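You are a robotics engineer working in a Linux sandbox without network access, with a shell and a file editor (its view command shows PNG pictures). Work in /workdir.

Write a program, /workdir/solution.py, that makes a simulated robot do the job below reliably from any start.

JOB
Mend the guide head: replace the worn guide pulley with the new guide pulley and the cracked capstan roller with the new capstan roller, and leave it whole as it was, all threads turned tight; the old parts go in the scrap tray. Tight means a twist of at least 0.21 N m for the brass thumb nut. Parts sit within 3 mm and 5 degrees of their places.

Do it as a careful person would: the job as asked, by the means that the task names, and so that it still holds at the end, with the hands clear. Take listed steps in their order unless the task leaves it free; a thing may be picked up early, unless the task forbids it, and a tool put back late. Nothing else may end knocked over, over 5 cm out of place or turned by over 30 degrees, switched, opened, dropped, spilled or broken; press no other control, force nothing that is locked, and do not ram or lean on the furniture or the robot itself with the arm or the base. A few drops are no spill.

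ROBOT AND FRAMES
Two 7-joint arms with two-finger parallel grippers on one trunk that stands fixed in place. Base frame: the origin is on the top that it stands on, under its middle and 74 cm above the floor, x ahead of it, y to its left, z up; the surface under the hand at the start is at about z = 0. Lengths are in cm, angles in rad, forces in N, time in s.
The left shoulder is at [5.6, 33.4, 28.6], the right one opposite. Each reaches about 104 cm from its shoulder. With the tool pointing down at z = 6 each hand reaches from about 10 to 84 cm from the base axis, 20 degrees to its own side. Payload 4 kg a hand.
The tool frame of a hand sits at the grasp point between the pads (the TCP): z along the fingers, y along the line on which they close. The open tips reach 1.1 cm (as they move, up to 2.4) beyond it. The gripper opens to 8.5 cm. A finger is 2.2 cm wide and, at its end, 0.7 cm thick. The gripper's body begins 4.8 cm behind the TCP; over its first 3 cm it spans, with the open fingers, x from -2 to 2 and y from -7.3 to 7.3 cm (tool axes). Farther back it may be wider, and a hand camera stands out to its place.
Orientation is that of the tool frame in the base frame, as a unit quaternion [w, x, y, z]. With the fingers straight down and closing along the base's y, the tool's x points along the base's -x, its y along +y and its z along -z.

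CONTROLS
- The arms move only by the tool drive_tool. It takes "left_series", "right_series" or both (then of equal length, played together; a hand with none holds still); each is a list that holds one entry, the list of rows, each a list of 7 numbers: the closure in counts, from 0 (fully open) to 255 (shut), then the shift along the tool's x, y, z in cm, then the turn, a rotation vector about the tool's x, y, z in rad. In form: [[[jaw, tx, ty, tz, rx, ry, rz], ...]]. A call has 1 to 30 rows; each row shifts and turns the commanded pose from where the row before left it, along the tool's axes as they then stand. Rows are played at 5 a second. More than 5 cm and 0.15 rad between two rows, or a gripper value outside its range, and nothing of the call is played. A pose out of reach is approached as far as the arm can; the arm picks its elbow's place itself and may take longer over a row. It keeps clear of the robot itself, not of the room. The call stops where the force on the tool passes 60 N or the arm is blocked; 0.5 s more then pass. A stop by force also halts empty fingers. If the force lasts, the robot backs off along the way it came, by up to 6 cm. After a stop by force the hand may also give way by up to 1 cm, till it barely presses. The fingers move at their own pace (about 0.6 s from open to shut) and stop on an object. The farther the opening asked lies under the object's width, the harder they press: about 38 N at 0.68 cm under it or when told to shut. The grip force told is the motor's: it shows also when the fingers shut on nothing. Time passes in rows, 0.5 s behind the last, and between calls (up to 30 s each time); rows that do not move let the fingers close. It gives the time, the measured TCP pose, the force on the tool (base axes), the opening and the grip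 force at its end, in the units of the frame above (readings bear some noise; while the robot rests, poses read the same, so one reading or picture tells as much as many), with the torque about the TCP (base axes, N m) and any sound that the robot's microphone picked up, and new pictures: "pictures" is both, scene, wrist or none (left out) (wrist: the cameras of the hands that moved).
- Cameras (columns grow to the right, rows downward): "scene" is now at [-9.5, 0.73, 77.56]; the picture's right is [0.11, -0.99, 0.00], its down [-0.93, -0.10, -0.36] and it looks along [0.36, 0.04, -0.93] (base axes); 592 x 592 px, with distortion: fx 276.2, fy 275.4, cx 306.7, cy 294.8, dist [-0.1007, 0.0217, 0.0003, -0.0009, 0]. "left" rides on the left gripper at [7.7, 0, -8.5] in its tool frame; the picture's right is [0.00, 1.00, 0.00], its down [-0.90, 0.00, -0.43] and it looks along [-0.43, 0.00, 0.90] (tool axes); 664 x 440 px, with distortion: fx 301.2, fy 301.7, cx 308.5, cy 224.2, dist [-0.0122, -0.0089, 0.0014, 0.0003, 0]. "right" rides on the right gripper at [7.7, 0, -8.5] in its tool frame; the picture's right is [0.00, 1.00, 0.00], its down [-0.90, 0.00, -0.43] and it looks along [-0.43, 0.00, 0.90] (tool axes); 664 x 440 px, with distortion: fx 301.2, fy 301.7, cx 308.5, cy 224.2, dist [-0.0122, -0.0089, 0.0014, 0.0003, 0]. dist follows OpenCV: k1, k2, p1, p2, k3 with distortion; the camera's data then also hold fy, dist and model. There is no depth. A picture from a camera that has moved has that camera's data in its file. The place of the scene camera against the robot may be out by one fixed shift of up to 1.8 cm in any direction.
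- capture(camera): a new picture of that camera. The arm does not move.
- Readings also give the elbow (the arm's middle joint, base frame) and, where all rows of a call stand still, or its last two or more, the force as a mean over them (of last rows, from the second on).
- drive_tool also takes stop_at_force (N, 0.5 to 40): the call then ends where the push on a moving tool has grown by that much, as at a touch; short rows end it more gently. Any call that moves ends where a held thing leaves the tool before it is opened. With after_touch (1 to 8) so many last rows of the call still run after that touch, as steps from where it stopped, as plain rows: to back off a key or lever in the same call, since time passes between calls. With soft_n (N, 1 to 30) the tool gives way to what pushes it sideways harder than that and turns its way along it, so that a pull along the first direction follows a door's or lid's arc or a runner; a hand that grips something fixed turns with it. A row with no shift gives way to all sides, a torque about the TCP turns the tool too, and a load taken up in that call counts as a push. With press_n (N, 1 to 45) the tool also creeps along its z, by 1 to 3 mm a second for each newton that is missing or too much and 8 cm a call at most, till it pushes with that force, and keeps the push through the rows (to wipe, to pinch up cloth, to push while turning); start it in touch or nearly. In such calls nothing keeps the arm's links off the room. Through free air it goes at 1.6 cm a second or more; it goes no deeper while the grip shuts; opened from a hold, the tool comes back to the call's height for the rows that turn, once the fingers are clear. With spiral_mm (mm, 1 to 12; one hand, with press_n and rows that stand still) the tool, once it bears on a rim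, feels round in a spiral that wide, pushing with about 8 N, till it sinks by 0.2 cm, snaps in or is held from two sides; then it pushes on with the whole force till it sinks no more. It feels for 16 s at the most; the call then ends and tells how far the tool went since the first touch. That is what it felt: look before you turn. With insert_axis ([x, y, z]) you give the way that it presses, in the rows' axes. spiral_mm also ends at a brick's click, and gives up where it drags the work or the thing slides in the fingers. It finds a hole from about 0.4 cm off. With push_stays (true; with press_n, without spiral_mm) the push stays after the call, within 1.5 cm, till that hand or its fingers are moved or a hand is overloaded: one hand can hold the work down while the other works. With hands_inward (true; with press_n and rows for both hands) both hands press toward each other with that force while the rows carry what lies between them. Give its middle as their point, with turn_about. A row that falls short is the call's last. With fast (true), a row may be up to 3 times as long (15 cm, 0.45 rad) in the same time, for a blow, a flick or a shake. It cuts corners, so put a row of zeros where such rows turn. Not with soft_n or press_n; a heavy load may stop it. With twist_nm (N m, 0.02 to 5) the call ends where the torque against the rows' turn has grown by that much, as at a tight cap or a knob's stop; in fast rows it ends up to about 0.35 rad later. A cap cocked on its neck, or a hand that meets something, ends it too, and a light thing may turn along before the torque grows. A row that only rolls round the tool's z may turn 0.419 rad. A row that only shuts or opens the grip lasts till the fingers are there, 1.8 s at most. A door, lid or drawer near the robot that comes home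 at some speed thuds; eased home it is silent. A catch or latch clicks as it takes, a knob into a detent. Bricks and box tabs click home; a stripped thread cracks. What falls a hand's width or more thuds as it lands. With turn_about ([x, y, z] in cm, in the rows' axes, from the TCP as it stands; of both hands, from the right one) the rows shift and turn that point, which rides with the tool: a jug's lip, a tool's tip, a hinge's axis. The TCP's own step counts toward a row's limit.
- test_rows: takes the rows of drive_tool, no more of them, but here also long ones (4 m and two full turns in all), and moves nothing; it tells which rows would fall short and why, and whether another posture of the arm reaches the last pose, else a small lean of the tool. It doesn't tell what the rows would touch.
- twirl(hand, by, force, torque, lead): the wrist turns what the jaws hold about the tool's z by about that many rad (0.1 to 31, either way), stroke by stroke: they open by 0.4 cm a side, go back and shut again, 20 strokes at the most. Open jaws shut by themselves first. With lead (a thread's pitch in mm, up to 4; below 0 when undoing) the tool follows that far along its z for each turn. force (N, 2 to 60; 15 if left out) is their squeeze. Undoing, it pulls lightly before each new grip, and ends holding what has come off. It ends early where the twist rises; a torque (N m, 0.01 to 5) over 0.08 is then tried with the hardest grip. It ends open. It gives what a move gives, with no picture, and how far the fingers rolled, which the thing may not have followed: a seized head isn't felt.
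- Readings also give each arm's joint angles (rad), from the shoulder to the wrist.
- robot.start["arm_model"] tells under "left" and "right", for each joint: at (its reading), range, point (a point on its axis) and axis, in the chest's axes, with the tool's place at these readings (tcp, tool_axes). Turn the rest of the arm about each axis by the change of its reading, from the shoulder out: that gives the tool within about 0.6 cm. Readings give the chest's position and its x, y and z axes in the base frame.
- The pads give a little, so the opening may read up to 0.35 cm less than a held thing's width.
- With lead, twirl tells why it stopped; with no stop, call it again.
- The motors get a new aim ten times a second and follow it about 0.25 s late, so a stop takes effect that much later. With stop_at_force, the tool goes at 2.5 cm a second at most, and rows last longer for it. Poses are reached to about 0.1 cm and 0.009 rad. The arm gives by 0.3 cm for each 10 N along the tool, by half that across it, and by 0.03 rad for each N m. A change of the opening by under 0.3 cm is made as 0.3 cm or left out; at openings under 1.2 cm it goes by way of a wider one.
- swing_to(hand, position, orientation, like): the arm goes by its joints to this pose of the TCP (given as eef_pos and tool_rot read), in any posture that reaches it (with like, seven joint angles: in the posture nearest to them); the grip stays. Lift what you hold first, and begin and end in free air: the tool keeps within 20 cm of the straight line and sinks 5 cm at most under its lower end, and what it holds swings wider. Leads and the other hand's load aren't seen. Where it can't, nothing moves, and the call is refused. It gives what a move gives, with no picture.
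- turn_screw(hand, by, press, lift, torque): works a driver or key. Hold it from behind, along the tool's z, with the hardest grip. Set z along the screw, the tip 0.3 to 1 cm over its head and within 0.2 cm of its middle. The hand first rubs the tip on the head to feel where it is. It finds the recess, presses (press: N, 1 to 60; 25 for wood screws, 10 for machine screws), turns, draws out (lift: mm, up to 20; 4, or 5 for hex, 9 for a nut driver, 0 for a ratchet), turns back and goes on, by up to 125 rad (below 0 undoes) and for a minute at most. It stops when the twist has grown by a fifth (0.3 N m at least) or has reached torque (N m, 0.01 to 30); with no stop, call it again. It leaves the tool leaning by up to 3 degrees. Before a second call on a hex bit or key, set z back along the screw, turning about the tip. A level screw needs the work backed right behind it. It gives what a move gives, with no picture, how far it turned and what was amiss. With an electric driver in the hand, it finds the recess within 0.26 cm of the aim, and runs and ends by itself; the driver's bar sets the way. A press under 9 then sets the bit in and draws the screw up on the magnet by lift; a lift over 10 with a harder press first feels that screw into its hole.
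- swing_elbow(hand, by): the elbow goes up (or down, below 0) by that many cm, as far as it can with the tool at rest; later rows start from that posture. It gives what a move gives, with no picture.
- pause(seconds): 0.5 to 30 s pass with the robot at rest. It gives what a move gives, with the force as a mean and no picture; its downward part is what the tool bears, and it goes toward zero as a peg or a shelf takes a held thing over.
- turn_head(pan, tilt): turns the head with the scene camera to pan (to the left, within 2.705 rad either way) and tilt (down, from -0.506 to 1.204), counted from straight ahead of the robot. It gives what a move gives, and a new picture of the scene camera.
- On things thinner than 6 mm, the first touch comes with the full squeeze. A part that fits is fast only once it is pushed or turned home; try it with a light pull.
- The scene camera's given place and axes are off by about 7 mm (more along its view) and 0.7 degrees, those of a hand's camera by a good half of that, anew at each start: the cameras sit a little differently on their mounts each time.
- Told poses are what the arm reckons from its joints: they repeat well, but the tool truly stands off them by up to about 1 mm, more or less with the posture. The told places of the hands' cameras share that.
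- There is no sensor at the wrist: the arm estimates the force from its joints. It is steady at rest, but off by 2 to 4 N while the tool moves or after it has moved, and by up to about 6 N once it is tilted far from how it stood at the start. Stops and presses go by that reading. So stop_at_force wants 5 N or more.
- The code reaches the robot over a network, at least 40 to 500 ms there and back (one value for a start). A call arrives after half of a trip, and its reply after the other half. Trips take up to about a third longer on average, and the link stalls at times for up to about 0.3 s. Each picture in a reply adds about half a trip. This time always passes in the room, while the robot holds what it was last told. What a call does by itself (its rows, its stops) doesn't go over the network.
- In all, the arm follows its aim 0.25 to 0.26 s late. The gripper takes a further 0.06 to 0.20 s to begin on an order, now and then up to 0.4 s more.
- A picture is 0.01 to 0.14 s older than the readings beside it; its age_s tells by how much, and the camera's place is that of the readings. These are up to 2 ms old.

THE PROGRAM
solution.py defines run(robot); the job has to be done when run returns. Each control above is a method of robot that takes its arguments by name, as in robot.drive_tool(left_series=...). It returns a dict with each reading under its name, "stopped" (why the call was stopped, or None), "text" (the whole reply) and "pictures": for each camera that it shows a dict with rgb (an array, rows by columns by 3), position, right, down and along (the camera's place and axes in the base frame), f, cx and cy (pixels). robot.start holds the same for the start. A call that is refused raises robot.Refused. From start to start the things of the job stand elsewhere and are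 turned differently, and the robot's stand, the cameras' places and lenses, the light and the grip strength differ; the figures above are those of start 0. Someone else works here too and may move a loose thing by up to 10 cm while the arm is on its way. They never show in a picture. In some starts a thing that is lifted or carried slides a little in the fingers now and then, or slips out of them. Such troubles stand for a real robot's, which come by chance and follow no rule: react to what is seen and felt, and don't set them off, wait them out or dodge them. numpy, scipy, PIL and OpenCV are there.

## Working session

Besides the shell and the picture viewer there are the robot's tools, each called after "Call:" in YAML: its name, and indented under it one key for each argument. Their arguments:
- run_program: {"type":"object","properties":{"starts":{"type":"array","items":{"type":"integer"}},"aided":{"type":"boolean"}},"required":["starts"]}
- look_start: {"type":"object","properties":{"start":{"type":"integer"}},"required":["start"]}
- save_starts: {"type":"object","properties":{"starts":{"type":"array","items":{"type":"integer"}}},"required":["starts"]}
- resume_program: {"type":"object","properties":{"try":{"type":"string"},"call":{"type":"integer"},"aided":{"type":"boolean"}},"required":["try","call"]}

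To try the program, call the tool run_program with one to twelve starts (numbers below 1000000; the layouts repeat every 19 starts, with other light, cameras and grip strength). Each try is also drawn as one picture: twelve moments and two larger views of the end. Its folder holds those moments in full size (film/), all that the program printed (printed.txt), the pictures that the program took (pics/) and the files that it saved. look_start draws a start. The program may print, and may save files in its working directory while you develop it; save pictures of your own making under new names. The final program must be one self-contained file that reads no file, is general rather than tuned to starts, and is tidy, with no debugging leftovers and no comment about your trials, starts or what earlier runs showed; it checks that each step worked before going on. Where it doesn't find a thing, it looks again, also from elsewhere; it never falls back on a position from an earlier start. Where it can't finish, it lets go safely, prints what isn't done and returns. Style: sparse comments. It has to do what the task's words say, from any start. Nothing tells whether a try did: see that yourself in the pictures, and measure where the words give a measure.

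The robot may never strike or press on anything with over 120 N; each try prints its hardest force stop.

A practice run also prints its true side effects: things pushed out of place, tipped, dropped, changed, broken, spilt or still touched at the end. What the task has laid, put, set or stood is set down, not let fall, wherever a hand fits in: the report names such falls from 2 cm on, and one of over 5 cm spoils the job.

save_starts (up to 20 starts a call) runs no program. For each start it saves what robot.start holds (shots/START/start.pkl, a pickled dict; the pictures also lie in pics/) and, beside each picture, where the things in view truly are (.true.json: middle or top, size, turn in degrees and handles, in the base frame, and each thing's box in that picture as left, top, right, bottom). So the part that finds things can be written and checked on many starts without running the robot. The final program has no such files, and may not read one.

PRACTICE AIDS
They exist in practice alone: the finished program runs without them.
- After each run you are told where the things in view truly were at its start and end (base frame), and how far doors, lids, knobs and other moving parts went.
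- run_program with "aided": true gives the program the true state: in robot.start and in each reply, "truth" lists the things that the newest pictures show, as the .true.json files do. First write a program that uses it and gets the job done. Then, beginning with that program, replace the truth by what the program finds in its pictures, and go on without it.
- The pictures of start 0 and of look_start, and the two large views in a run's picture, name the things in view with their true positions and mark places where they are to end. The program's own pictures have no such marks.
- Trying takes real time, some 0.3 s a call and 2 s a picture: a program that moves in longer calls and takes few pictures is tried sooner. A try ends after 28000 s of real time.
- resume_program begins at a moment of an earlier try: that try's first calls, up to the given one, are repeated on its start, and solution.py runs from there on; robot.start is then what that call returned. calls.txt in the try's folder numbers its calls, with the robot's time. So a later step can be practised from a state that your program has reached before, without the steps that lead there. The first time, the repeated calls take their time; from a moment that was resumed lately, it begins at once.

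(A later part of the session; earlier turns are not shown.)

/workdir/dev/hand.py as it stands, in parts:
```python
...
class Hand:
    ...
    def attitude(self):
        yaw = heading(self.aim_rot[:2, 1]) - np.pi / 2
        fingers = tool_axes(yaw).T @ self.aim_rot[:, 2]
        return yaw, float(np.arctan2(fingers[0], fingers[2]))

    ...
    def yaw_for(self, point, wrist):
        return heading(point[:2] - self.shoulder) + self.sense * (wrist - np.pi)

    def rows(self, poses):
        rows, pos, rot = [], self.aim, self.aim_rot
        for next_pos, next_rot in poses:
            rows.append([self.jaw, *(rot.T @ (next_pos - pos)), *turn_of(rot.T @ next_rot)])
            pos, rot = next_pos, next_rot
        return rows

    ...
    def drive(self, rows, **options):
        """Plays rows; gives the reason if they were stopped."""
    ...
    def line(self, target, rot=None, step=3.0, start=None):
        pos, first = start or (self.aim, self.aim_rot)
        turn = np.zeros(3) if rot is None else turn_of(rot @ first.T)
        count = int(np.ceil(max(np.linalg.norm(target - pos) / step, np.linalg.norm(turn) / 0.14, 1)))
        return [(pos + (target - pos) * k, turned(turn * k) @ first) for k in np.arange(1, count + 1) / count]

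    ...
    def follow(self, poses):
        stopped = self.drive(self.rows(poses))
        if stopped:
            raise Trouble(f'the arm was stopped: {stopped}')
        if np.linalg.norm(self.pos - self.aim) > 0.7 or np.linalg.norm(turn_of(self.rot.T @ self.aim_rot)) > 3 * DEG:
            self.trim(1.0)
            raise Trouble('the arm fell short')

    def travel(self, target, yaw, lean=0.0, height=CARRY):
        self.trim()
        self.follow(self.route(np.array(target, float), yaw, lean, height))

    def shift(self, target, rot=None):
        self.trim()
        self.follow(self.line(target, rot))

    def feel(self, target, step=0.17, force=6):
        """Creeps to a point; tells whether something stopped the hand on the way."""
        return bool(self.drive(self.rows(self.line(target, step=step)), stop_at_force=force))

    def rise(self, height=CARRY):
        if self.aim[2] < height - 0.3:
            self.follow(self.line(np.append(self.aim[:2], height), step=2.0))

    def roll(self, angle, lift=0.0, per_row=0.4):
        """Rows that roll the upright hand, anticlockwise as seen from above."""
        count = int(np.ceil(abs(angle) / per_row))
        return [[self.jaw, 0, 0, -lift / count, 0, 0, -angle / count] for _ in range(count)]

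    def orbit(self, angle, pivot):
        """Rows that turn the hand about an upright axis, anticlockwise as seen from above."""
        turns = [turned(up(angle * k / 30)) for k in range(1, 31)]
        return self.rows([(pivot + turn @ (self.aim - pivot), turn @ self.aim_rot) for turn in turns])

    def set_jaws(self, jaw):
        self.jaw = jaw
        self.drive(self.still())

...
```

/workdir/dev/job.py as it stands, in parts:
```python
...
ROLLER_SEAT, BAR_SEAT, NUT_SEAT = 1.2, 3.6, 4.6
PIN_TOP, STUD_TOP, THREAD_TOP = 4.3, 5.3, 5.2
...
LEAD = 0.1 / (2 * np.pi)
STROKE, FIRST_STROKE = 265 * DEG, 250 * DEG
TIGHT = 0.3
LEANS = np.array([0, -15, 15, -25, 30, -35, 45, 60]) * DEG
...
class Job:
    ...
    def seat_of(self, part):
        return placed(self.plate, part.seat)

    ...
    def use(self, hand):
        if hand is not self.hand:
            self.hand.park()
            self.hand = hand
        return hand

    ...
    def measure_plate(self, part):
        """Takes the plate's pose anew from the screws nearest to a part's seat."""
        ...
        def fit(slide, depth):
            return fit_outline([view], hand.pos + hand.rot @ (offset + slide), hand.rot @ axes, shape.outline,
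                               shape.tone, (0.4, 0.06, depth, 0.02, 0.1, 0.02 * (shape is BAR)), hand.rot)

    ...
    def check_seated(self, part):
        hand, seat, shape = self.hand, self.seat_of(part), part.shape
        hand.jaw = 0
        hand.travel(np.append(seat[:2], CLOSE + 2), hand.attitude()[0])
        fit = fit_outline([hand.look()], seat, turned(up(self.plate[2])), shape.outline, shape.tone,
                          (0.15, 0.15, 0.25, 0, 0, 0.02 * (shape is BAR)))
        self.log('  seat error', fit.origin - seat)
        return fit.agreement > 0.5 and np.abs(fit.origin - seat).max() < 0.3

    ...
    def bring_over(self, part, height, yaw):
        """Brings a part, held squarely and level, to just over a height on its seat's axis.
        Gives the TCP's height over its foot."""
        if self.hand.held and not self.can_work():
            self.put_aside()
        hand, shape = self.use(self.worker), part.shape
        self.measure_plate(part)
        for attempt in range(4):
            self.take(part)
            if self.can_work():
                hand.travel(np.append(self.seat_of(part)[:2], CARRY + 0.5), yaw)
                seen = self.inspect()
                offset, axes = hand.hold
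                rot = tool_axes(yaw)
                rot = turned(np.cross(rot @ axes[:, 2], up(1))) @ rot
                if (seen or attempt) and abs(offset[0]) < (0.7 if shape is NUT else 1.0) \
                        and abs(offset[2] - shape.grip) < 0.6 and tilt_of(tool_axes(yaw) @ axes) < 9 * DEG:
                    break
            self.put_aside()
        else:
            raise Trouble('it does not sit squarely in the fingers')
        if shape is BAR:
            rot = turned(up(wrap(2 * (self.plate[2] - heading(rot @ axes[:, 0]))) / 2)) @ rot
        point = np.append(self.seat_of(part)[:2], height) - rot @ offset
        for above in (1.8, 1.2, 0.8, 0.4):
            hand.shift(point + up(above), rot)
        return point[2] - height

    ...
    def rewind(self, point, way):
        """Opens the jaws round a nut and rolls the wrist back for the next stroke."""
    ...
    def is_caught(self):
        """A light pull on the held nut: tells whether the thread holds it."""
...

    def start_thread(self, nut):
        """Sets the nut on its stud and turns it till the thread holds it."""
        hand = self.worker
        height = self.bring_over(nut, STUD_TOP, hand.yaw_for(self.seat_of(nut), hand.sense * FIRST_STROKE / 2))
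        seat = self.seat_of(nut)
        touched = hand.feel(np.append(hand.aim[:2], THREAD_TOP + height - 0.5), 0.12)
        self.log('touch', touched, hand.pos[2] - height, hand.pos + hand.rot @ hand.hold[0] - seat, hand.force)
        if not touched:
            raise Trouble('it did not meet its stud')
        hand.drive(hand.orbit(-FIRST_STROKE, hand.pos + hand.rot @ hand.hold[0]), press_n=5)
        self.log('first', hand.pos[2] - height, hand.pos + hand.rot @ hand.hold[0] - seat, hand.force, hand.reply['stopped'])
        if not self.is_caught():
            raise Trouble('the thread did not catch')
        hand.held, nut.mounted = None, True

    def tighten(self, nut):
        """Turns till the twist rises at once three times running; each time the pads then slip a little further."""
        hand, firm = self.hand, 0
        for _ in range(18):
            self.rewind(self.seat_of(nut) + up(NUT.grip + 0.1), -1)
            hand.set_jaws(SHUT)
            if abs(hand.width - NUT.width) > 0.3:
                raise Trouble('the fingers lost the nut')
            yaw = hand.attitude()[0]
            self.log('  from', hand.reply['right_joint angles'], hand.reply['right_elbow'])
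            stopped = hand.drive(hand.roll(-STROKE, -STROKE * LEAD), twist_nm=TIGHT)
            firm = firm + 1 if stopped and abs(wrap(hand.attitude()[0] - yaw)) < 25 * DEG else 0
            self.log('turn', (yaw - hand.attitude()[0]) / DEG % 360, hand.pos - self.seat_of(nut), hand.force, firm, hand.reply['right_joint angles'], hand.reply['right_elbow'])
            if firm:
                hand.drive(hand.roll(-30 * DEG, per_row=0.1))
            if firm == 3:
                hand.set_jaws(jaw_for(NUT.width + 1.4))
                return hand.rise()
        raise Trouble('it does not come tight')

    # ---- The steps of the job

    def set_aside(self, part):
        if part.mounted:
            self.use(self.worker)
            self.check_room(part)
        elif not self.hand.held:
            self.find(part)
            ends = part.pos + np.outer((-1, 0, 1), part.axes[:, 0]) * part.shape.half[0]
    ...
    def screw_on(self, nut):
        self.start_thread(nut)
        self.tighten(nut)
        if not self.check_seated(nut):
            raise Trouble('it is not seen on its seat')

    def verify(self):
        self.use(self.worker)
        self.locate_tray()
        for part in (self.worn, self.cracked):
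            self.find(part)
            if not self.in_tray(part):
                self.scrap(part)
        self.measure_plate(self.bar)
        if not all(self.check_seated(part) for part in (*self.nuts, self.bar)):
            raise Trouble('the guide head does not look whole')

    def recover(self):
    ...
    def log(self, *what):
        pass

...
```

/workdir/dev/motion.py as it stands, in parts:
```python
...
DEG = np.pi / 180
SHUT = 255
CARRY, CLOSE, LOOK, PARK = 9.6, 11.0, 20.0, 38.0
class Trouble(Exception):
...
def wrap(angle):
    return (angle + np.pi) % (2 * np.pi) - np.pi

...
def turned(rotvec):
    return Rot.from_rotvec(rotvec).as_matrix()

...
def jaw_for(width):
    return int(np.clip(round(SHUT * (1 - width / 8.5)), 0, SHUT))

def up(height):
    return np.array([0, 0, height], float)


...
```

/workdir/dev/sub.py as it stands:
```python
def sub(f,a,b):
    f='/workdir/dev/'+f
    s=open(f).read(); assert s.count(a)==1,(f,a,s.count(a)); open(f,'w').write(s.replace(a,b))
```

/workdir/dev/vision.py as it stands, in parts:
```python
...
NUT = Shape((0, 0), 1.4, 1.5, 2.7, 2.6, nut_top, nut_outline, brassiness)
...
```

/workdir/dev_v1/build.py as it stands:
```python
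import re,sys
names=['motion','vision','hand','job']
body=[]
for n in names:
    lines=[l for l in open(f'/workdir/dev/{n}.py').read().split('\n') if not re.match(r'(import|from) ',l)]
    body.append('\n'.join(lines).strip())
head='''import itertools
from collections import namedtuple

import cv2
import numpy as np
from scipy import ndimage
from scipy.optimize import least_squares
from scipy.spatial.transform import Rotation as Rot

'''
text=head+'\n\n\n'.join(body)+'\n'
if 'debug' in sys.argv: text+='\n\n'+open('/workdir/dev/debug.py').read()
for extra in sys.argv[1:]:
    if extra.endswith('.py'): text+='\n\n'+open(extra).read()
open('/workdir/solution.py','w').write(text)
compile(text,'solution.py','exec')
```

```bash
cd /workdir; grep -v "^   #" runs/020_start20/log.txt | cut -c1-220
```

```text
[317 550s] STEP screw a thumb nut tight
[319 552s] plate [30.58  9.74] 269.95 seat moved [0.   0.01]
[321 554s] spot brass thumb nut True from z 19.98 [25.86 -8.04  0.  ] q 1.00 err [-0.04 -0.04 -0.05] tilt 0 yaw -14.0
[322 554s] grip right turn 0.00 lean 0.00 open 4.70 room 4.34 cost 0.00
[324 557s] spot brass thumb nut True from z 9.46 [25.92 -7.99  0.  ] q 1.00 err [ 0.02  0.01 -0.05] tilt 0 yaw -14.0
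[326 558s] spot brass thumb nut True from z 4.93 [25.93 -8.06  0.  ] q 1.00 err [ 0.03 -0.06 -0.05] tilt 0 yaw -14.0
[328 560s] spot brass thumb nut True from z 2.57 [25.94 -8.04  0.  ] q 1.00 err [ 0.04 -0.04 -0.05] tilt 0 yaw -14.0
[332 566s] inspect True [0.04 0.   2.56] was [0.05 0.   2.56] tilt [-0.22  0.9 ] q 0.98 w 2.69 err [-0.   -0.09 -0.01] tilt 0 yaw 74.0
[337 571s] touch True 5.14 [0.01 0.   0.54] [-0.6 -0.8  0.2]
[338 579s] first 5.05 [ 0.03 -0.05  0.45] [-0.2 -2.8  3.9] None
[341 583s] pull True -2.90 -0.01
[345 590s]   from [0.211, 0.981, -1.211, 1.932, 1.08, 1.079, 1.093] [40.12, -26.7, 52.5]
[346 596s] turn 265.00 [-0.17 -0.12  2.57] [-0.2 -4.2  2. ] 0 [1.656, 0.866, 1.169, 1.991, -0.983, 1.005, -1.613] [4.1, -0.59, 55.39]
[349 602s]   from [0.321, 0.806, -0.941, 1.936, 0.867, 0.873, 0.572] [34.7, -24.3, 58.12]
[350 606s] turn 265.00 [-0.05 -0.03  2.58] [-1.8 -2.   1.6] 0 [1.676, 0.901, 1.22, 1.99, -1.018, 1.047, -2.29] [3.52, 0.32, 54.3]
[353 612s]   from [0.265, 0.881, -1.065, 1.93, 0.967, 0.962, 0.463] [37.21, -25.37, 55.79]
[354 619s] turn 265.00 [-0.13 -0.04  2.51] [-1.7 -5.4  0.8] 0 [1.669, 0.888, 1.199, 1.988, -1.002, 1.031, -2.327] [3.68, -0.02, 54.7]
[357 626s]   from [0.297, 0.836, -0.995, 1.929, 0.906, 0.913, 0.536] [35.81, -24.8, 57.21]
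[358 628s] turn 50.16 [-0.07 -0.03  2.65] [-0.4 -0.2  1. ] 0 [0.649, 0.614, -0.387, 1.948, 0.363, 0.646, 0.159] [25.5, -18.89, 63.12]
[361 632s]   from [0.206, 1.012, -1.25, 1.927, 1.108, 1.126, 1.637] [40.79, -26.68, 51.4]
[362 636s] turn 107.16 [-0.09 -0.04  2.63] [ 0.9  0.8 -0.1] 0 [0.771, 0.588, -0.213, 1.951, 0.197, 0.621, 0.595] [23.01, -17.2, 63.6]
[365 640s]   from [0.272, 0.873, -1.051, 1.927, 0.951, 0.956, 1.62] [36.9, -25.2, 56.11]
[366 646s] turn 265.00 [-0.12 -0.02  2.61] [-2.  -1.8  1.9] 0 [1.642, 0.846, 1.138, 1.986, -0.96, 0.984, -1.216] [4.59, -1.1, 55.99]
[369 651s]   from [0.283, 0.857, -1.026, 1.93, 0.935, 0.934, 0.539] [36.49, -25.0, 56.5]
[370 653s] turn 46.53 [-0.08 -0.04  2.58] [-0.7  0.4  0.7] 0 [0.59, 0.637, -0.476, 1.939, 0.443, 0.675, 0.175] [26.91, -19.69, 62.61]
[373 657s]   from [0.178, 1.105, -1.365, 1.929, 1.183, 1.237, 1.665] [42.9, -27.4, 48.08]
[374 661s] turn 265.00 [-0.1   0.    2.63] [-1.4 -0.9  1.2] 0 [1.574, 0.764, 0.991, 1.984, -0.855, 0.878, -1.084] [6.71, -3.5, 58.6]
[377 667s]   from [0.377, 0.754, -0.829, 1.93, 0.763, 0.813, 0.794] [32.69, -23.19, 59.59]
[378 671s] turn 265.00 [-0.05  0.04  2.63] [-3.9 -4.4  1.3] 0 [1.665, 0.89, 1.203, 1.981, -1.0, 1.04, -2.176] [3.81, -0.01, 54.6]
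[381 678s]   from [0.318, 0.803, -0.934, 1.932, 0.852, 0.866, 0.583] [34.71, -24.42, 58.2]
[382 682s] turn 144.63 [-0.01 -0.05  2.64] [ 1.6 -0.9  1.1] 0 [1.012, 0.576, 0.129, 1.955, -0.127, 0.623, -1.031] [18.6, -13.8, 63.78]
[385 687s]   from [0.227, 0.939, -1.159, 1.934, 1.038, 1.03, 1.253] [39.0, -26.31, 53.9]
[386 688s] turn 20.50 [-0.12  0.01  2.67] [-0.1  0.5  0.6] 1 [0.328, 0.799, -0.925, 1.934, 0.853, 0.86, 1.051] [34.4, -24.1, 58.29]
[390 695s]   from [0.162, 1.25, -1.524, 1.927, 1.283, 1.419, 1.864] [45.4, -27.7, 42.42]
[391 696s] turn 7.48 [-0.06 -0.06  2.68] [ 0.8 -0.6  0.8] 2 [0.166, 1.185, -1.452, 1.929, 1.241, 1.335, 1.761] [44.43, -27.69, 45.0]
[395 703s]   from [0.162, 1.26, -1.534, 1.927, 1.292, 1.428, 2.241] [45.5, -27.71, 42.01]
[396 704s] turn 0.93 [0.03 0.03 2.68] [-0.4 -1.4  1.3] 3 [0.164, 1.246, -1.518, 1.927, 1.285, 1.412, 2.227] [45.28, -27.72, 42.59]
[401 711s]   seat error [-0.11 -0.12  0.3 ]
[401 711s] check brass thumb nut True q 0.90 err [-0.03  0.04  0.05] tilt 0 yaw 53.0
[401 711s] STEP screw a thumb nut tight
[403 715s] plate [30.65  9.68] 269.98 seat moved [ 0.06 -0.05]
[405 718s] spot brass thumb nut True from z 20.00 [16.91 15.7   0.  ] q 1.00 err [ 0.01  0.   -0.05] tilt 0 yaw -6.0
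[406 718s] grip right turn 0.00 lean 0.00 open 4.70 room 5.01 cost 0.00
[408 720s] spot brass thumb nut True from z 9.62 [16.97 15.75  0.  ] q 0.95 err [ 0.07  0.05 -0.05] tilt 0 yaw -6.0
[410 722s] spot brass thumb nut True from z 4.88 [16.94 15.72  0.  ] q 1.00 err [ 0.04  0.02 -0.05] tilt 0 yaw -6.0
[412 724s] spot brass thumb nut True from z 2.60 [16.93 15.73  0.  ] q 1.00 err [ 0.03  0.03 -0.05] tilt 0 yaw -6.0
[416 730s] inspect True [-0.01  0.02  2.58] was [-0.03  0.01  2.58] tilt [-0.5  -0.32] q 0.98 w 2.75 err [ 0.02 -0.02 -0.07] tilt 1 yaw 94.0
[421 735s] touch True 5.20 [-0.03  0.04  0.6 ] [-0.4 -0.5  0.7]
[422 742s] first 5.09 [-0.03  0.    0.49] [ 0.2 -0.8  4.9] None
[425 747s] pull True -3.40 0.00
[429 754s]   from [0.644, 1.208, -1.218, 1.265, 1.112, 1.37, 1.822] [37.91, -10.3, 44.09]
[430 759s] turn 265.00 [-0.02  0.04  2.63] [-1.4  0.5  0.2] 0 [1.595, 1.047, 0.99, 1.318, -0.874, 1.232, -1.569] [5.92, 3.72, 49.2]
[433 765s]   from [0.675, 1.129, -1.059, 1.267, 0.965, 1.269, 1.141] [36.0, -10.0, 47.11]
[434 768s] turn 86.69 [-0.03  0.04  2.68] [-0.2  0.6  0.1] 0 [1.063, 0.876, -0.129, 1.288, 0.115, 0.986, 0.15] [22.19, -5.09, 55.6]
[437 773s]   from [0.698, 1.093, -0.979, 1.274, 0.899, 1.223, 1.82] [35.01, -9.8, 48.41]
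[438 780s] turn 265.00 [ 0.   -0.03  2.63] [-0.7 -0.5  3. ] 0 [1.59, 1.04, 0.979, 1.325, -0.871, 1.22, -1.667] [6.09, 3.59, 49.4]
[441 786s]   from [0.719, 1.065, -0.915, 1.272, 0.838, 1.194, 1.206] [33.99, -9.52, 49.4]
[442 791s] turn 158.79 [0.   0.01 2.67] [ 1.7 -0.2  0.3] 0 [1.246, 0.867, 0.218, 1.307, -0.195, 0.983, -0.887] [16.79, -2.7, 55.69]
[445 797s]   from [0.724, 1.065, -0.902, 1.264, 0.824, 1.197, 1.655] [33.89, -9.4, 49.42]
[446 802s] turn 265.00 [-0.05  0.02  2.62] [-0.2 -1.8  0.7] 0 [1.587, 1.035, 0.965, 1.321, -0.857, 1.216, -1.883] [6.31, 3.49, 49.59]
[449 808s]   from [0.696, 1.101, -0.99, 1.264, 0.902, 1.237, 1.183] [35.09, -9.72, 48.1]
[450 812s] turn 265.00 [-0.06  0.02  2.55] [ 0.6 -1.3  0.5] 0 [1.648, 1.131, 1.173, 1.319, -1.031, 1.34, -2.229] [4.02, 5.3, 45.99]
[453 819s]   from [0.719, 1.066, -0.911, 1.272, 0.838, 1.192, 1.129] [33.98, -9.5, 49.39]
[454 820s] turn 46.38 [-0.04 -0.01  2.57] [1.1 0.9 0.5] 0 [0.955, 0.906, -0.344, 1.281, 0.311, 1.012, 0.651] [25.48, -6.41, 54.68]
[457 824s]   from [0.679, 1.126, -1.054, 1.271, 0.963, 1.267, 1.929] [35.91, -10.02, 47.2]
[458 829s] turn 265.00 [-0.05  0.02  2.68] [ 0.1 -0.7  2.6] 0 [1.564, 1.011, 0.901, 1.319, -0.798, 1.183, -1.571] [7.02, 2.88, 50.5]
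[461 835s]   from [0.698, 1.093, -0.977, 1.269, 0.892, 1.227, 1.22] [35.0, -9.81, 48.4]
[462 840s] turn 265.00 [-0.05  0.03  2.64] [ 1.7 -1.8  1.6] 0 [1.569, 1.019, 0.92, 1.319, -0.82, 1.196, -2.299] [6.9, 3.1, 50.2]
[465 847s]   from [0.719, 1.07, -0.916, 1.265, 0.838, 1.203, 1.236] [34.09, -9.5, 49.27]
[466 848s] turn 46.67 [-0.03 -0.    2.66] [-0.2 -0.4 -0.1] 0 [0.956, 0.901, -0.335, 1.285, 0.298, 1.007, 0.757] [25.39, -6.5, 54.88]
[469 852s]   from [0.696, 1.1, -0.995, 1.267, 0.911, 1.239, 1.953] [35.09, -9.72, 48.09]
[470 853s] turn 2.44 [-0.16 -0.03  2.74] [-0.9 -1.2 -0.6] 1 [0.702, 1.089, -0.972, 1.272, 0.888, 1.225, 1.915] [34.82, -9.69, 48.49]
[474 858s]   from [0.654, 1.175, -1.152, 1.269, 1.051, 1.323, 2.18] [37.22, -10.2, 45.39]
[475 861s] turn 113.58 [-0.03  0.08  2.57] [ 0.3 -0.4  1.3] 0 [1.105, 0.873, -0.054, 1.292, 0.051, 0.979, 0.801] [21.02, -4.51, 55.71]
[478 865s]   from [0.656, 1.162, -1.133, 1.274, 1.033, 1.307, 1.719] [37.01, -10.3, 45.8]
[479 867s] turn 27.27 [-0.04  0.02  2.69] [0.5 1.4 1.4] 0 [0.756, 1.023, -0.805, 1.276, 0.74, 1.141, 1.395] [32.5, -9.1, 50.9]
[482 870s]   from [0.649, 1.183, -1.173, 1.274, 1.073, 1.333, 2.142] [37.4, -10.31, 44.99]
[483 871s] turn 2.57 [-0.11 -0.04  2.64] [-1.9 -0.8  0.9] 1 [0.656, 1.169, -1.145, 1.276, 1.047, 1.318, 2.107] [37.11, -10.2, 45.52]
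[487 877s]   from [0.654, 1.192, -1.185, 1.264, 1.086, 1.354, 2.258] [37.42, -10.1, 44.71]
[488 878s] turn 0.69 [-0.02  0.02  2.7 ] [0.2 0.4 0.5] 2 [0.654, 1.192, -1.183, 1.264, 1.084, 1.353, 2.248] [37.42, -10.1, 44.71]
[492 883s]   from [0.648, 1.206, -1.211, 1.265, 1.108, 1.367, 2.255] [37.7, -10.2, 44.2]
[493 884s] turn 0.96 [-0.04 -0.    2.68] [ 0.1 -1.4  1.1] 3 [0.649, 1.201, -1.201, 1.267, 1.098, 1.36, 2.241] [37.62, -10.19, 44.4]
[498 890s]   seat error [-0.22 -0.06  0.37]
[498 890s] check brass thumb nut False q 0.90 err [ 0.05 -0.02  0.05] tilt 0 yaw 69.0
PRINT screw_on brass thumb nut: it is not seen on its seat
[498 890s] RECOVER
[501 895s] plate [30.58  9.66] 269.80 seat moved [-0.03 -0.02]
[503 896s] plate [30.64  9.68] 269.83 seat moved [0.04 0.02]
[507 910s] undo 0.74 [-0.09 -0.03  2.66] 2.69 [-2.1  1.6  0.5] 1.63
[510 920s] undo 1.47 [ 0.02 -0.02  2.7 ] 2.75 [ 0.   0.3 -2.5] 2.38
[513 930s] undo 2.21 [ 0.02 -0.    2.93] 2.75 [-0.5  0.3 -1. ] 2.37
[516 940s] undo 2.94 [-0.02 -0.1   2.98] 2.75 [-2.6  0.   1.1] 2.33
[519 951s] undo 3.68 [ 0.01 -0.01  3.  ] 2.69 [-0.3 -0.2  0.1] 2.29
[522 962s] undo 4.42 [ 0.04 -0.05  3.04] 2.69 [-1.5  0.7 -2.3] 2.29
[525 972s] undo 5.15 [ 0.01 -0.04  3.17] 2.72 [-0.8  0.1 -1.6] 2.30
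[528 984s] undo 5.89 [0.02 0.16 3.26] 2.75 [ 1.   1.3 -0.7] 2.33
[531 994s] undo 6.62 [0.01 0.04 3.33] 2.75 [-1.7 -1.2 -0.4] 2.27
[534 999s] pull False -0.50 0.66
[537 1002s] inspect True [0.06 0.01 2.6 ] was [0.  0.  2.6] tilt [-0.75 -0.02] q 0.93 w 2.75 err [-0.04 -0.06  0.01] tilt 0 yaw -111.0
[542 1007s] touch True 5.25 [0.05 0.05 0.65] [-0.4  1.2  1.5]
[543 1014s] first 5.17 [0.03 0.06 0.57] [-0.1 -0.8  4.8] None
[546 1019s] pull True -4.20 0.00
[550 1026s]   from [0.644, 1.213, -1.227, 1.267, 1.122, 1.377, 1.571] [37.91, -10.19, 43.88]
[551 1031s] turn 265.00 [ 0.03 -0.03  2.6 ] [ 1.8 -1.1  3.2] 0 [1.569, 1.014, 0.915, 1.326, -0.815, 1.183, -1.84] [6.91, 3.0, 50.4]
[554 1037s]   from [0.71, 1.079, -0.941, 1.267, 0.86, 1.21, 1.223] [34.51, -9.59, 48.87]
[555 1042s] turn 265.00 [0.02 0.03 2.56] [-1.5 -1.2  3.5] 0 [1.628, 1.096, 1.101, 1.321, -0.972, 1.292, -2.231] [4.71, 4.7, 47.31]
[558 1049s]   from [0.71, 1.08, -0.948, 1.267, 0.867, 1.213, 1.138] [34.5, -9.59, 48.8]
[559 1053s] turn 265.00 [-0.04 -0.07  2.62] [ 0.5 -3.3  2.9] 0 [1.614, 1.065, 1.04, 1.328, -0.92, 1.251, -2.342] [5.31, 4.11, 48.5]
[562 1060s]   from [0.688, 1.107, -1.009, 1.272, 0.923, 1.237, 1.14] [35.41, -9.9, 47.9]
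[563 1065s] turn 265.00 [-0.08 -0.03  2.55] [ 2.1 -1.4  0.2] 0 [1.621, 1.079, 1.066, 1.326, -0.942, 1.267, -2.297] [5.01, 4.31, 48.0]
[566 1071s]   from [0.723, 1.061, -0.899, 1.267, 0.819, 1.19, 1.18] [33.89, -9.5, 49.5]
[567 1076s] turn 265.00 [-0.    0.07  2.58] [-0.4  1.5  0.5] 0 [1.595, 1.051, 1.002, 1.325, -0.895, 1.232, -2.334] [5.9, 3.8, 48.99]
[570 1082s]   from [0.661, 1.159, -1.122, 1.274, 1.028, 1.304, 1.094] [36.79, -10.19, 45.9]
[571 1087s] turn 265.00 [-0.09 -0.09  2.51] [ 0.2 -3.3  0.7] 0 [1.627, 1.089, 1.087, 1.326, -0.962, 1.281, -2.283] [4.71, 4.52, 47.61]
[574 1093s]   from [0.677, 1.133, -1.063, 1.264, 0.97, 1.279, 1.098] [36.1, -9.9, 46.9]
[575 1098s] turn 265.00 [-0.05  0.05  2.59] [-1.2  2.   1.3] 0 [1.616, 1.077, 1.058, 1.318, -0.934, 1.269, -2.327] [5.2, 4.28, 48.09]
[578 1104s]   from [0.728, 1.058, -0.892, 1.276, 0.829, 1.183, 1.176] [33.7, -9.31, 49.71]
[579 1106s] turn 73.75 [-0.07 -0.02  2.54] [-1.4  0.9  0.4] 0 [1.031, 0.885, -0.195, 1.288, 0.182, 0.99, 0.302] [23.2, -5.4, 55.3]
[582 1111s]   from [0.677, 1.129, -1.058, 1.267, 0.967, 1.272, 1.841] [36.0, -10.01, 47.0]
[583 1112s] turn 9.81 [-0.03  0.01  2.65] [0.1 0.8 0.6] 1 [0.709, 1.079, -0.946, 1.274, 0.869, 1.208, 1.716] [34.48, -9.6, 48.88]
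[587 1118s]   from [0.665, 1.15, -1.108, 1.274, 1.016, 1.299, 2.171] [36.61, -10.1, 46.3]
[588 1119s] turn 3.06 [-0.11 -0.02  2.72] [-0.3  1.2  0.5] 2 [0.67, 1.141, -1.087, 1.274, 0.997, 1.285, 2.124] [36.3, -10.1, 46.6]
[592 1125s]   from [0.646, 1.194, -1.194, 1.271, 1.087, 1.347, 2.224] [37.71, -10.3, 44.61]
[593 1126s] turn 3.02 [-0.09 -0.05  2.7 ] [-1.7  0.3 -0.3] 3 [0.653, 1.183, -1.166, 1.265, 1.061, 1.339, 2.182] [37.29, -10.2, 44.98]
[598 1130s]   seat error [-0.16 -0.1   0.14]
[598 1130s] check brass thumb nut True q 0.97 err [ 0.06 -0.02  0.05] tilt 0 yaw -136.0
[598 1130s] STEP check the finished work
[602 1137s] spot worn guide pulley True from z 20.02 [28.28 31.69  0.4 ] q 1.00 err [-0.02 -0.01  0.  ] tilt 0 yaw -90.0
[604 1138s] spot cracked capstan roller True from z 19.97 [33.57 36.1   0.4 ] q 1.00 err [-0.03 -0.    0.  ] tilt 0 yaw -90.0
[608 1144s] plate [30.63  9.62] 269.90 seat moved [-0.   -0.07]
[610 1146s]   seat error [-0.02 -0.   -0.1 ]
[610 1146s] check brass thumb nut True q 1.00 err [ 0.02 -0.08  0.05] tilt 0 yaw 53.0
[612 1149s]   seat error [-0.03  0.06  0.07]
[612 1149s] check brass thumb nut True q 0.95 err [ 0.05 -0.08  0.05] tilt 0 yaw -136.0
[614 1150s]   seat error [ 0.01  0.06 -0.05]
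[614 1150s] check bridge bar True q 0.73 err [ 0.03 -0.08  0.  ] tilt 0 yaw -90.0
[614 1150s] RECOVER
PRINT The guide head is mended.
```

```bash
cd /workdir; cat > /tmp/e1.py <<'E'
from sub import sub
s=open('/workdir/dev/job.py').read()
a=s.index('    def start_thread(self, nut):'); b=s.index('    # ---- The steps of the job')
s=s[:a]+'''    def start_thread(self, nut):
        """Sets the nut on its stud and turns it, pressing lightly, till the thread holds it."""
        hand = self.worker
        height = self.bring_over(nut, STUD_TOP, hand.yaw_for(self.seat_of(nut), hand.sense * STROKE / 2))
        seat = self.seat_of(nut)
        touched = hand.feel(np.append(hand.aim[:2], THREAD_TOP + height - 0.5), 0.12)
        self.log('touch', touched, hand.pos[2] - height, hand.pos + hand.rot @ hand.hold[0] - seat, hand.force)
        if not touched:
            raise Trouble('it did not meet its stud')
        hand.follow(hand.line(hand.aim - up(0.17)))
        self.log('press', hand.pos[2] - height, hand.force)
        hand.follow(hand.orbit(-STROKE, hand.aim + hand.aim_rot @ hand.hold[0], -STROKE * LEAD))
        self.log('first', hand.pos[2] - height, hand.pos + hand.rot @ hand.hold[0] - seat, hand.force, hand.reply['right_elbow'])
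        hand.shift(hand.pos + up(0.1))
        if not self.is_caught():
            raise Trouble('the thread did not catch')
        hand.held, nut.mounted = None, True

    def regrip(self, nut):
        self.rewind(self.seat_of(nut) + up(NUT.grip + 0.1), -1)
        self.hand.set_jaws(SHUT)
        if abs(self.hand.width - NUT.width) > 0.3:
            raise Trouble('the fingers lost the nut')

    def spin_down(self, nut):
        for _ in range(int((THREAD_TOP - NUT_SEAT) / (STROKE * LEAD)) - 1):
            self.regrip(nut)
            if self.hand.drive(self.hand.roll(-STROKE, -STROKE * LEAD)):
                raise Trouble('the wrist was stopped')
            self.log('spin', self.hand.pos - self.seat_of(nut), self.hand.force, self.hand.reply['right_elbow'], self.hand.reply['right_grip_force'])

    def tighten(self, nut):
        """Turns till the twist rises at once four times running. The pads' slip keeps the thread from harm."""
        hand, firm = self.hand, 0
        for _ in range(14):
            self.regrip(nut)
            yaw = hand.attitude()[0]
            firm = firm + 1 if hand.drive(hand.roll(-15 * DEG, per_row=0.1), twist_nm=TIGHT) else 0
            self.log('test', wrap(yaw - hand.attitude()[0]) / DEG, hand.pos - self.seat_of(nut), hand.force, firm, hand.reply['right_elbow'])
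            hand.drive(hand.roll(-(40 if firm else 75) * DEG, per_row=0.2))
            if firm == 4:
                hand.set_jaws(jaw_for(NUT.width + 1.4))
                return hand.rise()
        raise Trouble('it does not come tight')

'''+s[b:]
open('/workdir/dev/job.py','w').write(s)
sub('job.py','STROKE, FIRST_STROKE = 265 * DEG, 250 * DEG\nTIGHT = 0.3','STROKE = 265 * DEG\nTIGHT = 0.28')
sub('job.py','''        self.start_thread(nut)
        self.tighten(nut)
''','''        if not (nut.mounted and self.check_seated(nut)):
            self.start_thread(nut)
            self.spin_down(nut)
        self.tighten(nut)
''')
sub('job.py','''        hand, seat, shape = self.hand, self.seat_of(part), part.shape
        hand.jaw = 0
        hand.travel(np.append(seat[:2], CLOSE + 2), hand.attitude()[0])
''','''        hand, shape = self.use(self.worker), part.shape
        hand.jaw = 0
        self.measure_plate(part)
        seat = self.seat_of(part)
        hand.travel(np.append(seat[:2], CLOSE + 2), self.plate[2])
''')
sub('job.py','np.abs(fit.origin - seat).max() < 0.3','np.abs(fit.origin - seat).max() < 0.35')
sub('job.py','''        self.measure_plate(self.bar)
        if not all(self.check_seated(part) for part in (*self.nuts, self.bar)):
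            raise Trouble('the guide head does not look whole')
''','''        if not self.check_seated(self.bar):
            raise Trouble('the guide head does not look whole')
''')
sub('hand.py','''    def orbit(self, angle, pivot):
        """Rows that turn the hand about an upright axis, anticlockwise as seen from above."""
        turns = [turned(up(angle * k / 30)) for k in range(1, 31)]
        return self.rows([(pivot + turn @ (self.aim - pivot), turn @ self.aim_rot) for turn in turns])
''','''    def orbit(self, angle, pivot, lift):
        """Poses that screw the hand about an upright axis, anticlockwise as seen from above."""
        turns = [(k, turned(up(angle * k))) for k in np.linspace(0, 1, 35)[1:]]
        return [(pivot + turn @ (self.aim - pivot) + up(lift * k), turn @ self.aim_rot) for k, turn in turns]
''')
E
dev/py /tmp/e1.py; python3 dev/build.py debug; python3 dev/lint.py | head -3
```

```text
undefined {}
unknown attrs set()
unused ['_PK']
```

Call:
run_program:
  starts: [21,22,24]
  aided: true

```text
start 21: the program ran to its end; ended at 1057 s after 553 calls; force stops 0; side effects: none; picture: runs/021_start21/film.png
truly, at the start (base frame, cm): guide pulley middle [30.5, 15.8, 2.3], turned -90.0 degrees; capstan roller middle [29.3, -12.0, 1.1], turned -62.0 degrees; guide pulley middle [40.3, -11.8, 1.1], turned 30.0 degrees; bridge bar middle [30.5, 10.0, 4.1], turned -90.0 degrees; brass thumb nut middle [30.5, 20.0, 5.3], turned -90.0 degrees; brass thumb nut middle [30.5, 0.0, 5.3], turned -90.0 degrees; worn guide pulley middle [30.5, 4.2, 2.3], turned -90.0 degrees; cracked capstan roller middle [30.5, 10.0, 2.3], turned -90.0 degrees; scrap tray top [31.0, 34.0, 0.4], turned -90.0 degrees; guide head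 plate middle [30.5, 10.0, 2.7], turned -90.0 degrees; leaflet middle [54.2, 17.0, 13.3], turned -98.0 degrees; scrap tray middle [31.0, 34.0, 1.8], turned -90.0 degrees; unpolished connector middle [24.0, 52.1, 3.6], turned -90.0 degrees; clamp knob middle [34.0, 56.5, 1.0], turned 0.0 degrees; unpolished connector middle [24.0, 55.3, 3.6], turned -90.0 degrees; unpolished connector middle [24.0, 58.5, 3.6], turned -90.0 degrees
truly, at the end (base frame, cm): guide pulley middle [28.2, 15.3, 2.3], turned -80.0 degrees; capstan roller middle [29.2, 9.5, 2.3], turned -52.0 degrees; guide pulley middle [30.2, 3.9, 2.3], turned -80.0 degrees; bridge bar middle [29.2, 9.6, 4.1], turned 100.0 degrees; brass thumb nut middle [17.1, 15.8, 0.8], turned -6.0 degrees; brass thumb nut middle [30.9, -0.3, 5.3], turned 70.0 degrees; worn guide pulley middle [28.2, 31.9, 1.5], turned -90.0 degrees; cracked capstan roller middle [33.6, 36.4, 1.5], turned -91.0 degrees; scrap tray top [31.0, 34.0, 0.4], turned -90.0 degrees; unpolished connector middle [24.0, 61.7, 3.6], turned -90.0 degrees; unpolished connector middle [24.0, 58.5, 3.6], turned -90.0 degrees; unpolished connector middle [24.0, 64.9, 3.6], turned -90.0 degrees; unpolished connector middle [24.0, 55.3, 3.6], turned -90.0 degrees; unpolished connector middle [24.0, 52.1, 3.6], turned -90.0 degrees; clamp knob middle [34.0, 56.5, 1.0], turned 0.0 degrees; brass collar middle [34.0, 65.5, 0.6], turned 0.0 degrees
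set_aside bridge bar: it slipped out of the fingers
mount new guide pulley: it has been moved
mount new guide pulley: it slipped out of the fingers
screw_on brass thumb nut: it slipped out of the fingers
screw_on brass thumb nut: it is wedged
screw_on brass thumb nut: it is wedged
screw_on brass thumb nut: it is wedged
screw_on brass thumb nut: it is wedged
screw_on brass thumb nut: it is wedged
screw_on brass thumb nut: the fingers did not close on it
screw_on brass thumb nut: it is wedged
Not done: screw a thumb nut tight; check the finished work

start 22: the program ran to its end; ended at 1016 s after 505 calls; force stops 0; side effects: none; picture: runs/021_start22/film.png
truly, at the start (base frame, cm): guide pulley middle [30.5, 20.8, 2.3], turned -90.0 degrees; capstan roller middle [18.2, -4.0, 1.1], turned -36.0 degrees; guide pulley middle [18.1, -12.5, 1.1], turned -146.0 degrees; bridge bar middle [30.5, 15.0, 4.1], turned -90.0 degrees; brass thumb nut middle [30.5, 25.0, 5.3], turned -90.0 degrees; brass thumb nut middle [30.5, 5.0, 5.3], turned -90.0 degrees; worn guide pulley middle [30.5, 9.2, 2.3], turned -90.0 degrees; cracked capstan roller middle [30.5, 15.0, 2.3], turned -90.0 degrees; scrap tray top [31.0, 39.0, 0.4], turned -90.0 degrees; leaflet middle [55.7, 12.3, 13.3], turned -78.0 degrees; clamp knob middle [34.0, 61.5, 1.0], turned 0.0 degrees; guide head plate middle [30.5, 15.0, 2.7], turned -90.0 degrees; unpolished connector middle [24.0, 57.1, 3.6], turned -90.0 degrees; unpolished connector middle [24.0, 60.3, 3.6], turned -90.0 degrees; unpolished connector middle [24.0, 63.5, 3.6], turned -90.0 degrees; unpolished connector middle [24.0, 66.7, 3.6], turned -90.0 degrees
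truly, at the end (base frame, cm): guide pulley middle [30.5, 20.8, 2.3], turned -90.0 degrees; capstan roller middle [30.5, 15.0, 2.3], turned 25.0 degrees; guide pulley middle [30.5, 9.2, 2.3], turned -161.0 degrees; bridge bar middle [30.5, 15.0, 4.1], turned -90.0 degrees; brass thumb nut middle [30.5, 25.0, 5.3], turned 83.0 degrees; brass thumb nut middle [30.5, 5.0, 5.3], turned 60.0 degrees; worn guide pulley middle [28.3, 36.9, 1.5], turned -90.0 degrees; cracked capstan roller middle [33.7, 41.2, 1.5], turned -90.0 degrees; scrap tray top [31.0, 39.0, 0.4], turned -90.0 degrees; unpolished connector middle [24.0, 60.3, 3.6], turned -90.0 degrees; unpolished connector middle [24.0, 63.5, 3.6], turned -90.0 degrees; unpolished connector middle [24.0, 57.1, 3.6], turned -90.0 degrees; clamp knob middle [34.0, 61.5, 1.0], turned 0.0 degrees; brass collar middle [34.0, 70.5, 0.6], turned 0.0 degrees; scrap tray middle [31.0, 39.0, 1.8], turned -90.0 degrees
The guide head is mended.

start 24: the program ran to its end; ended at 951 s after 494 calls; force stops 0; side effects: none; picture: runs/021_start24/film.png
truly, at the start (base frame, cm): guide pulley middle [30.5, 0.8, 2.3], turned -90.0 degrees; capstan roller middle [41.6, -6.9, 1.1], turned 117.0 degrees; guide pulley middle [25.8, -21.5, 1.1], turned -26.0 degrees; bridge bar middle [30.5, -5.0, 4.1], turned -90.0 degrees; brass thumb nut middle [30.5, 5.0, 5.3], turned -90.0 degrees; brass thumb nut middle [30.5, -15.0, 5.3], turned -90.0 degrees; worn guide pulley middle [30.5, -10.8, 2.3], turned -90.0 degrees; cracked capstan roller middle [30.5, -5.0, 2.3], turned -90.0 degrees; scrap tray top [31.0, 19.0, 0.4], turned -90.0 degrees; scrap tray middle [31.0, 19.0, 1.8], turned -90.0 degrees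; leaflet middle [61.3, 1.0, 13.3], turned -96.0 degrees; guide head plate middle [30.5, -5.0, 2.7], turned -90.0 degrees; unpolished connector middle [24.0, 37.1, 3.6], turned -90.0 degrees; clamp knob middle [34.0, 41.5, 1.0], turned 0.0 degrees; unpolished connector middle [24.0, 40.3, 3.6], turned -90.0 degrees; unpolished connector middle [24.0, 43.5, 3.6], turned -90.0 degrees
truly, at the end (base frame, cm): guide pulley middle [30.7, 1.0, 2.3], turned -90.0 degrees; capstan roller middle [30.8, -4.8, 2.3], turned 70.0 degrees; guide pulley middle [30.7, -10.6, 2.3], turned 3.0 degrees; bridge bar middle [30.7, -4.8, 4.1], turned -90.0 degrees; brass thumb nut middle [30.7, 5.2, 5.3], turned 152.0 degrees; brass thumb nut middle [30.8, -14.8, 5.3], turned 163.0 degrees; worn guide pulley middle [28.3, 16.7, 1.5], turned -90.0 degrees; cracked capstan roller middle [33.6, 21.1, 1.5], turned -91.0 degrees; scrap tray top [31.0, 19.0, 0.4], turned -90.0 degrees; eight-way polishing jig middle [30.5, 65.0, 5.6], turned -90.0 degrees; unpolished connector middle [24.0, 49.9, 3.6], turned -90.0 degrees; unpolished connector middle [24.0, 46.7, 3.6], turned -90.0 degrees; brass collar middle [34.0, 50.5, 0.6], turned 0.0 degrees; unpolished connector middle [24.0, 43.5, 3.6], turned -90.0 degrees; leaflet middle [56.9, 65.0, 13.3], turned -90.0 degrees; unpolished connector middle [24.0, 40.3, 3.6], turned -90.0 degrees
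mount new guide pulley: it has been moved
scrap cracked capstan roller: something lies where it was to go
The guide head is mended.
```

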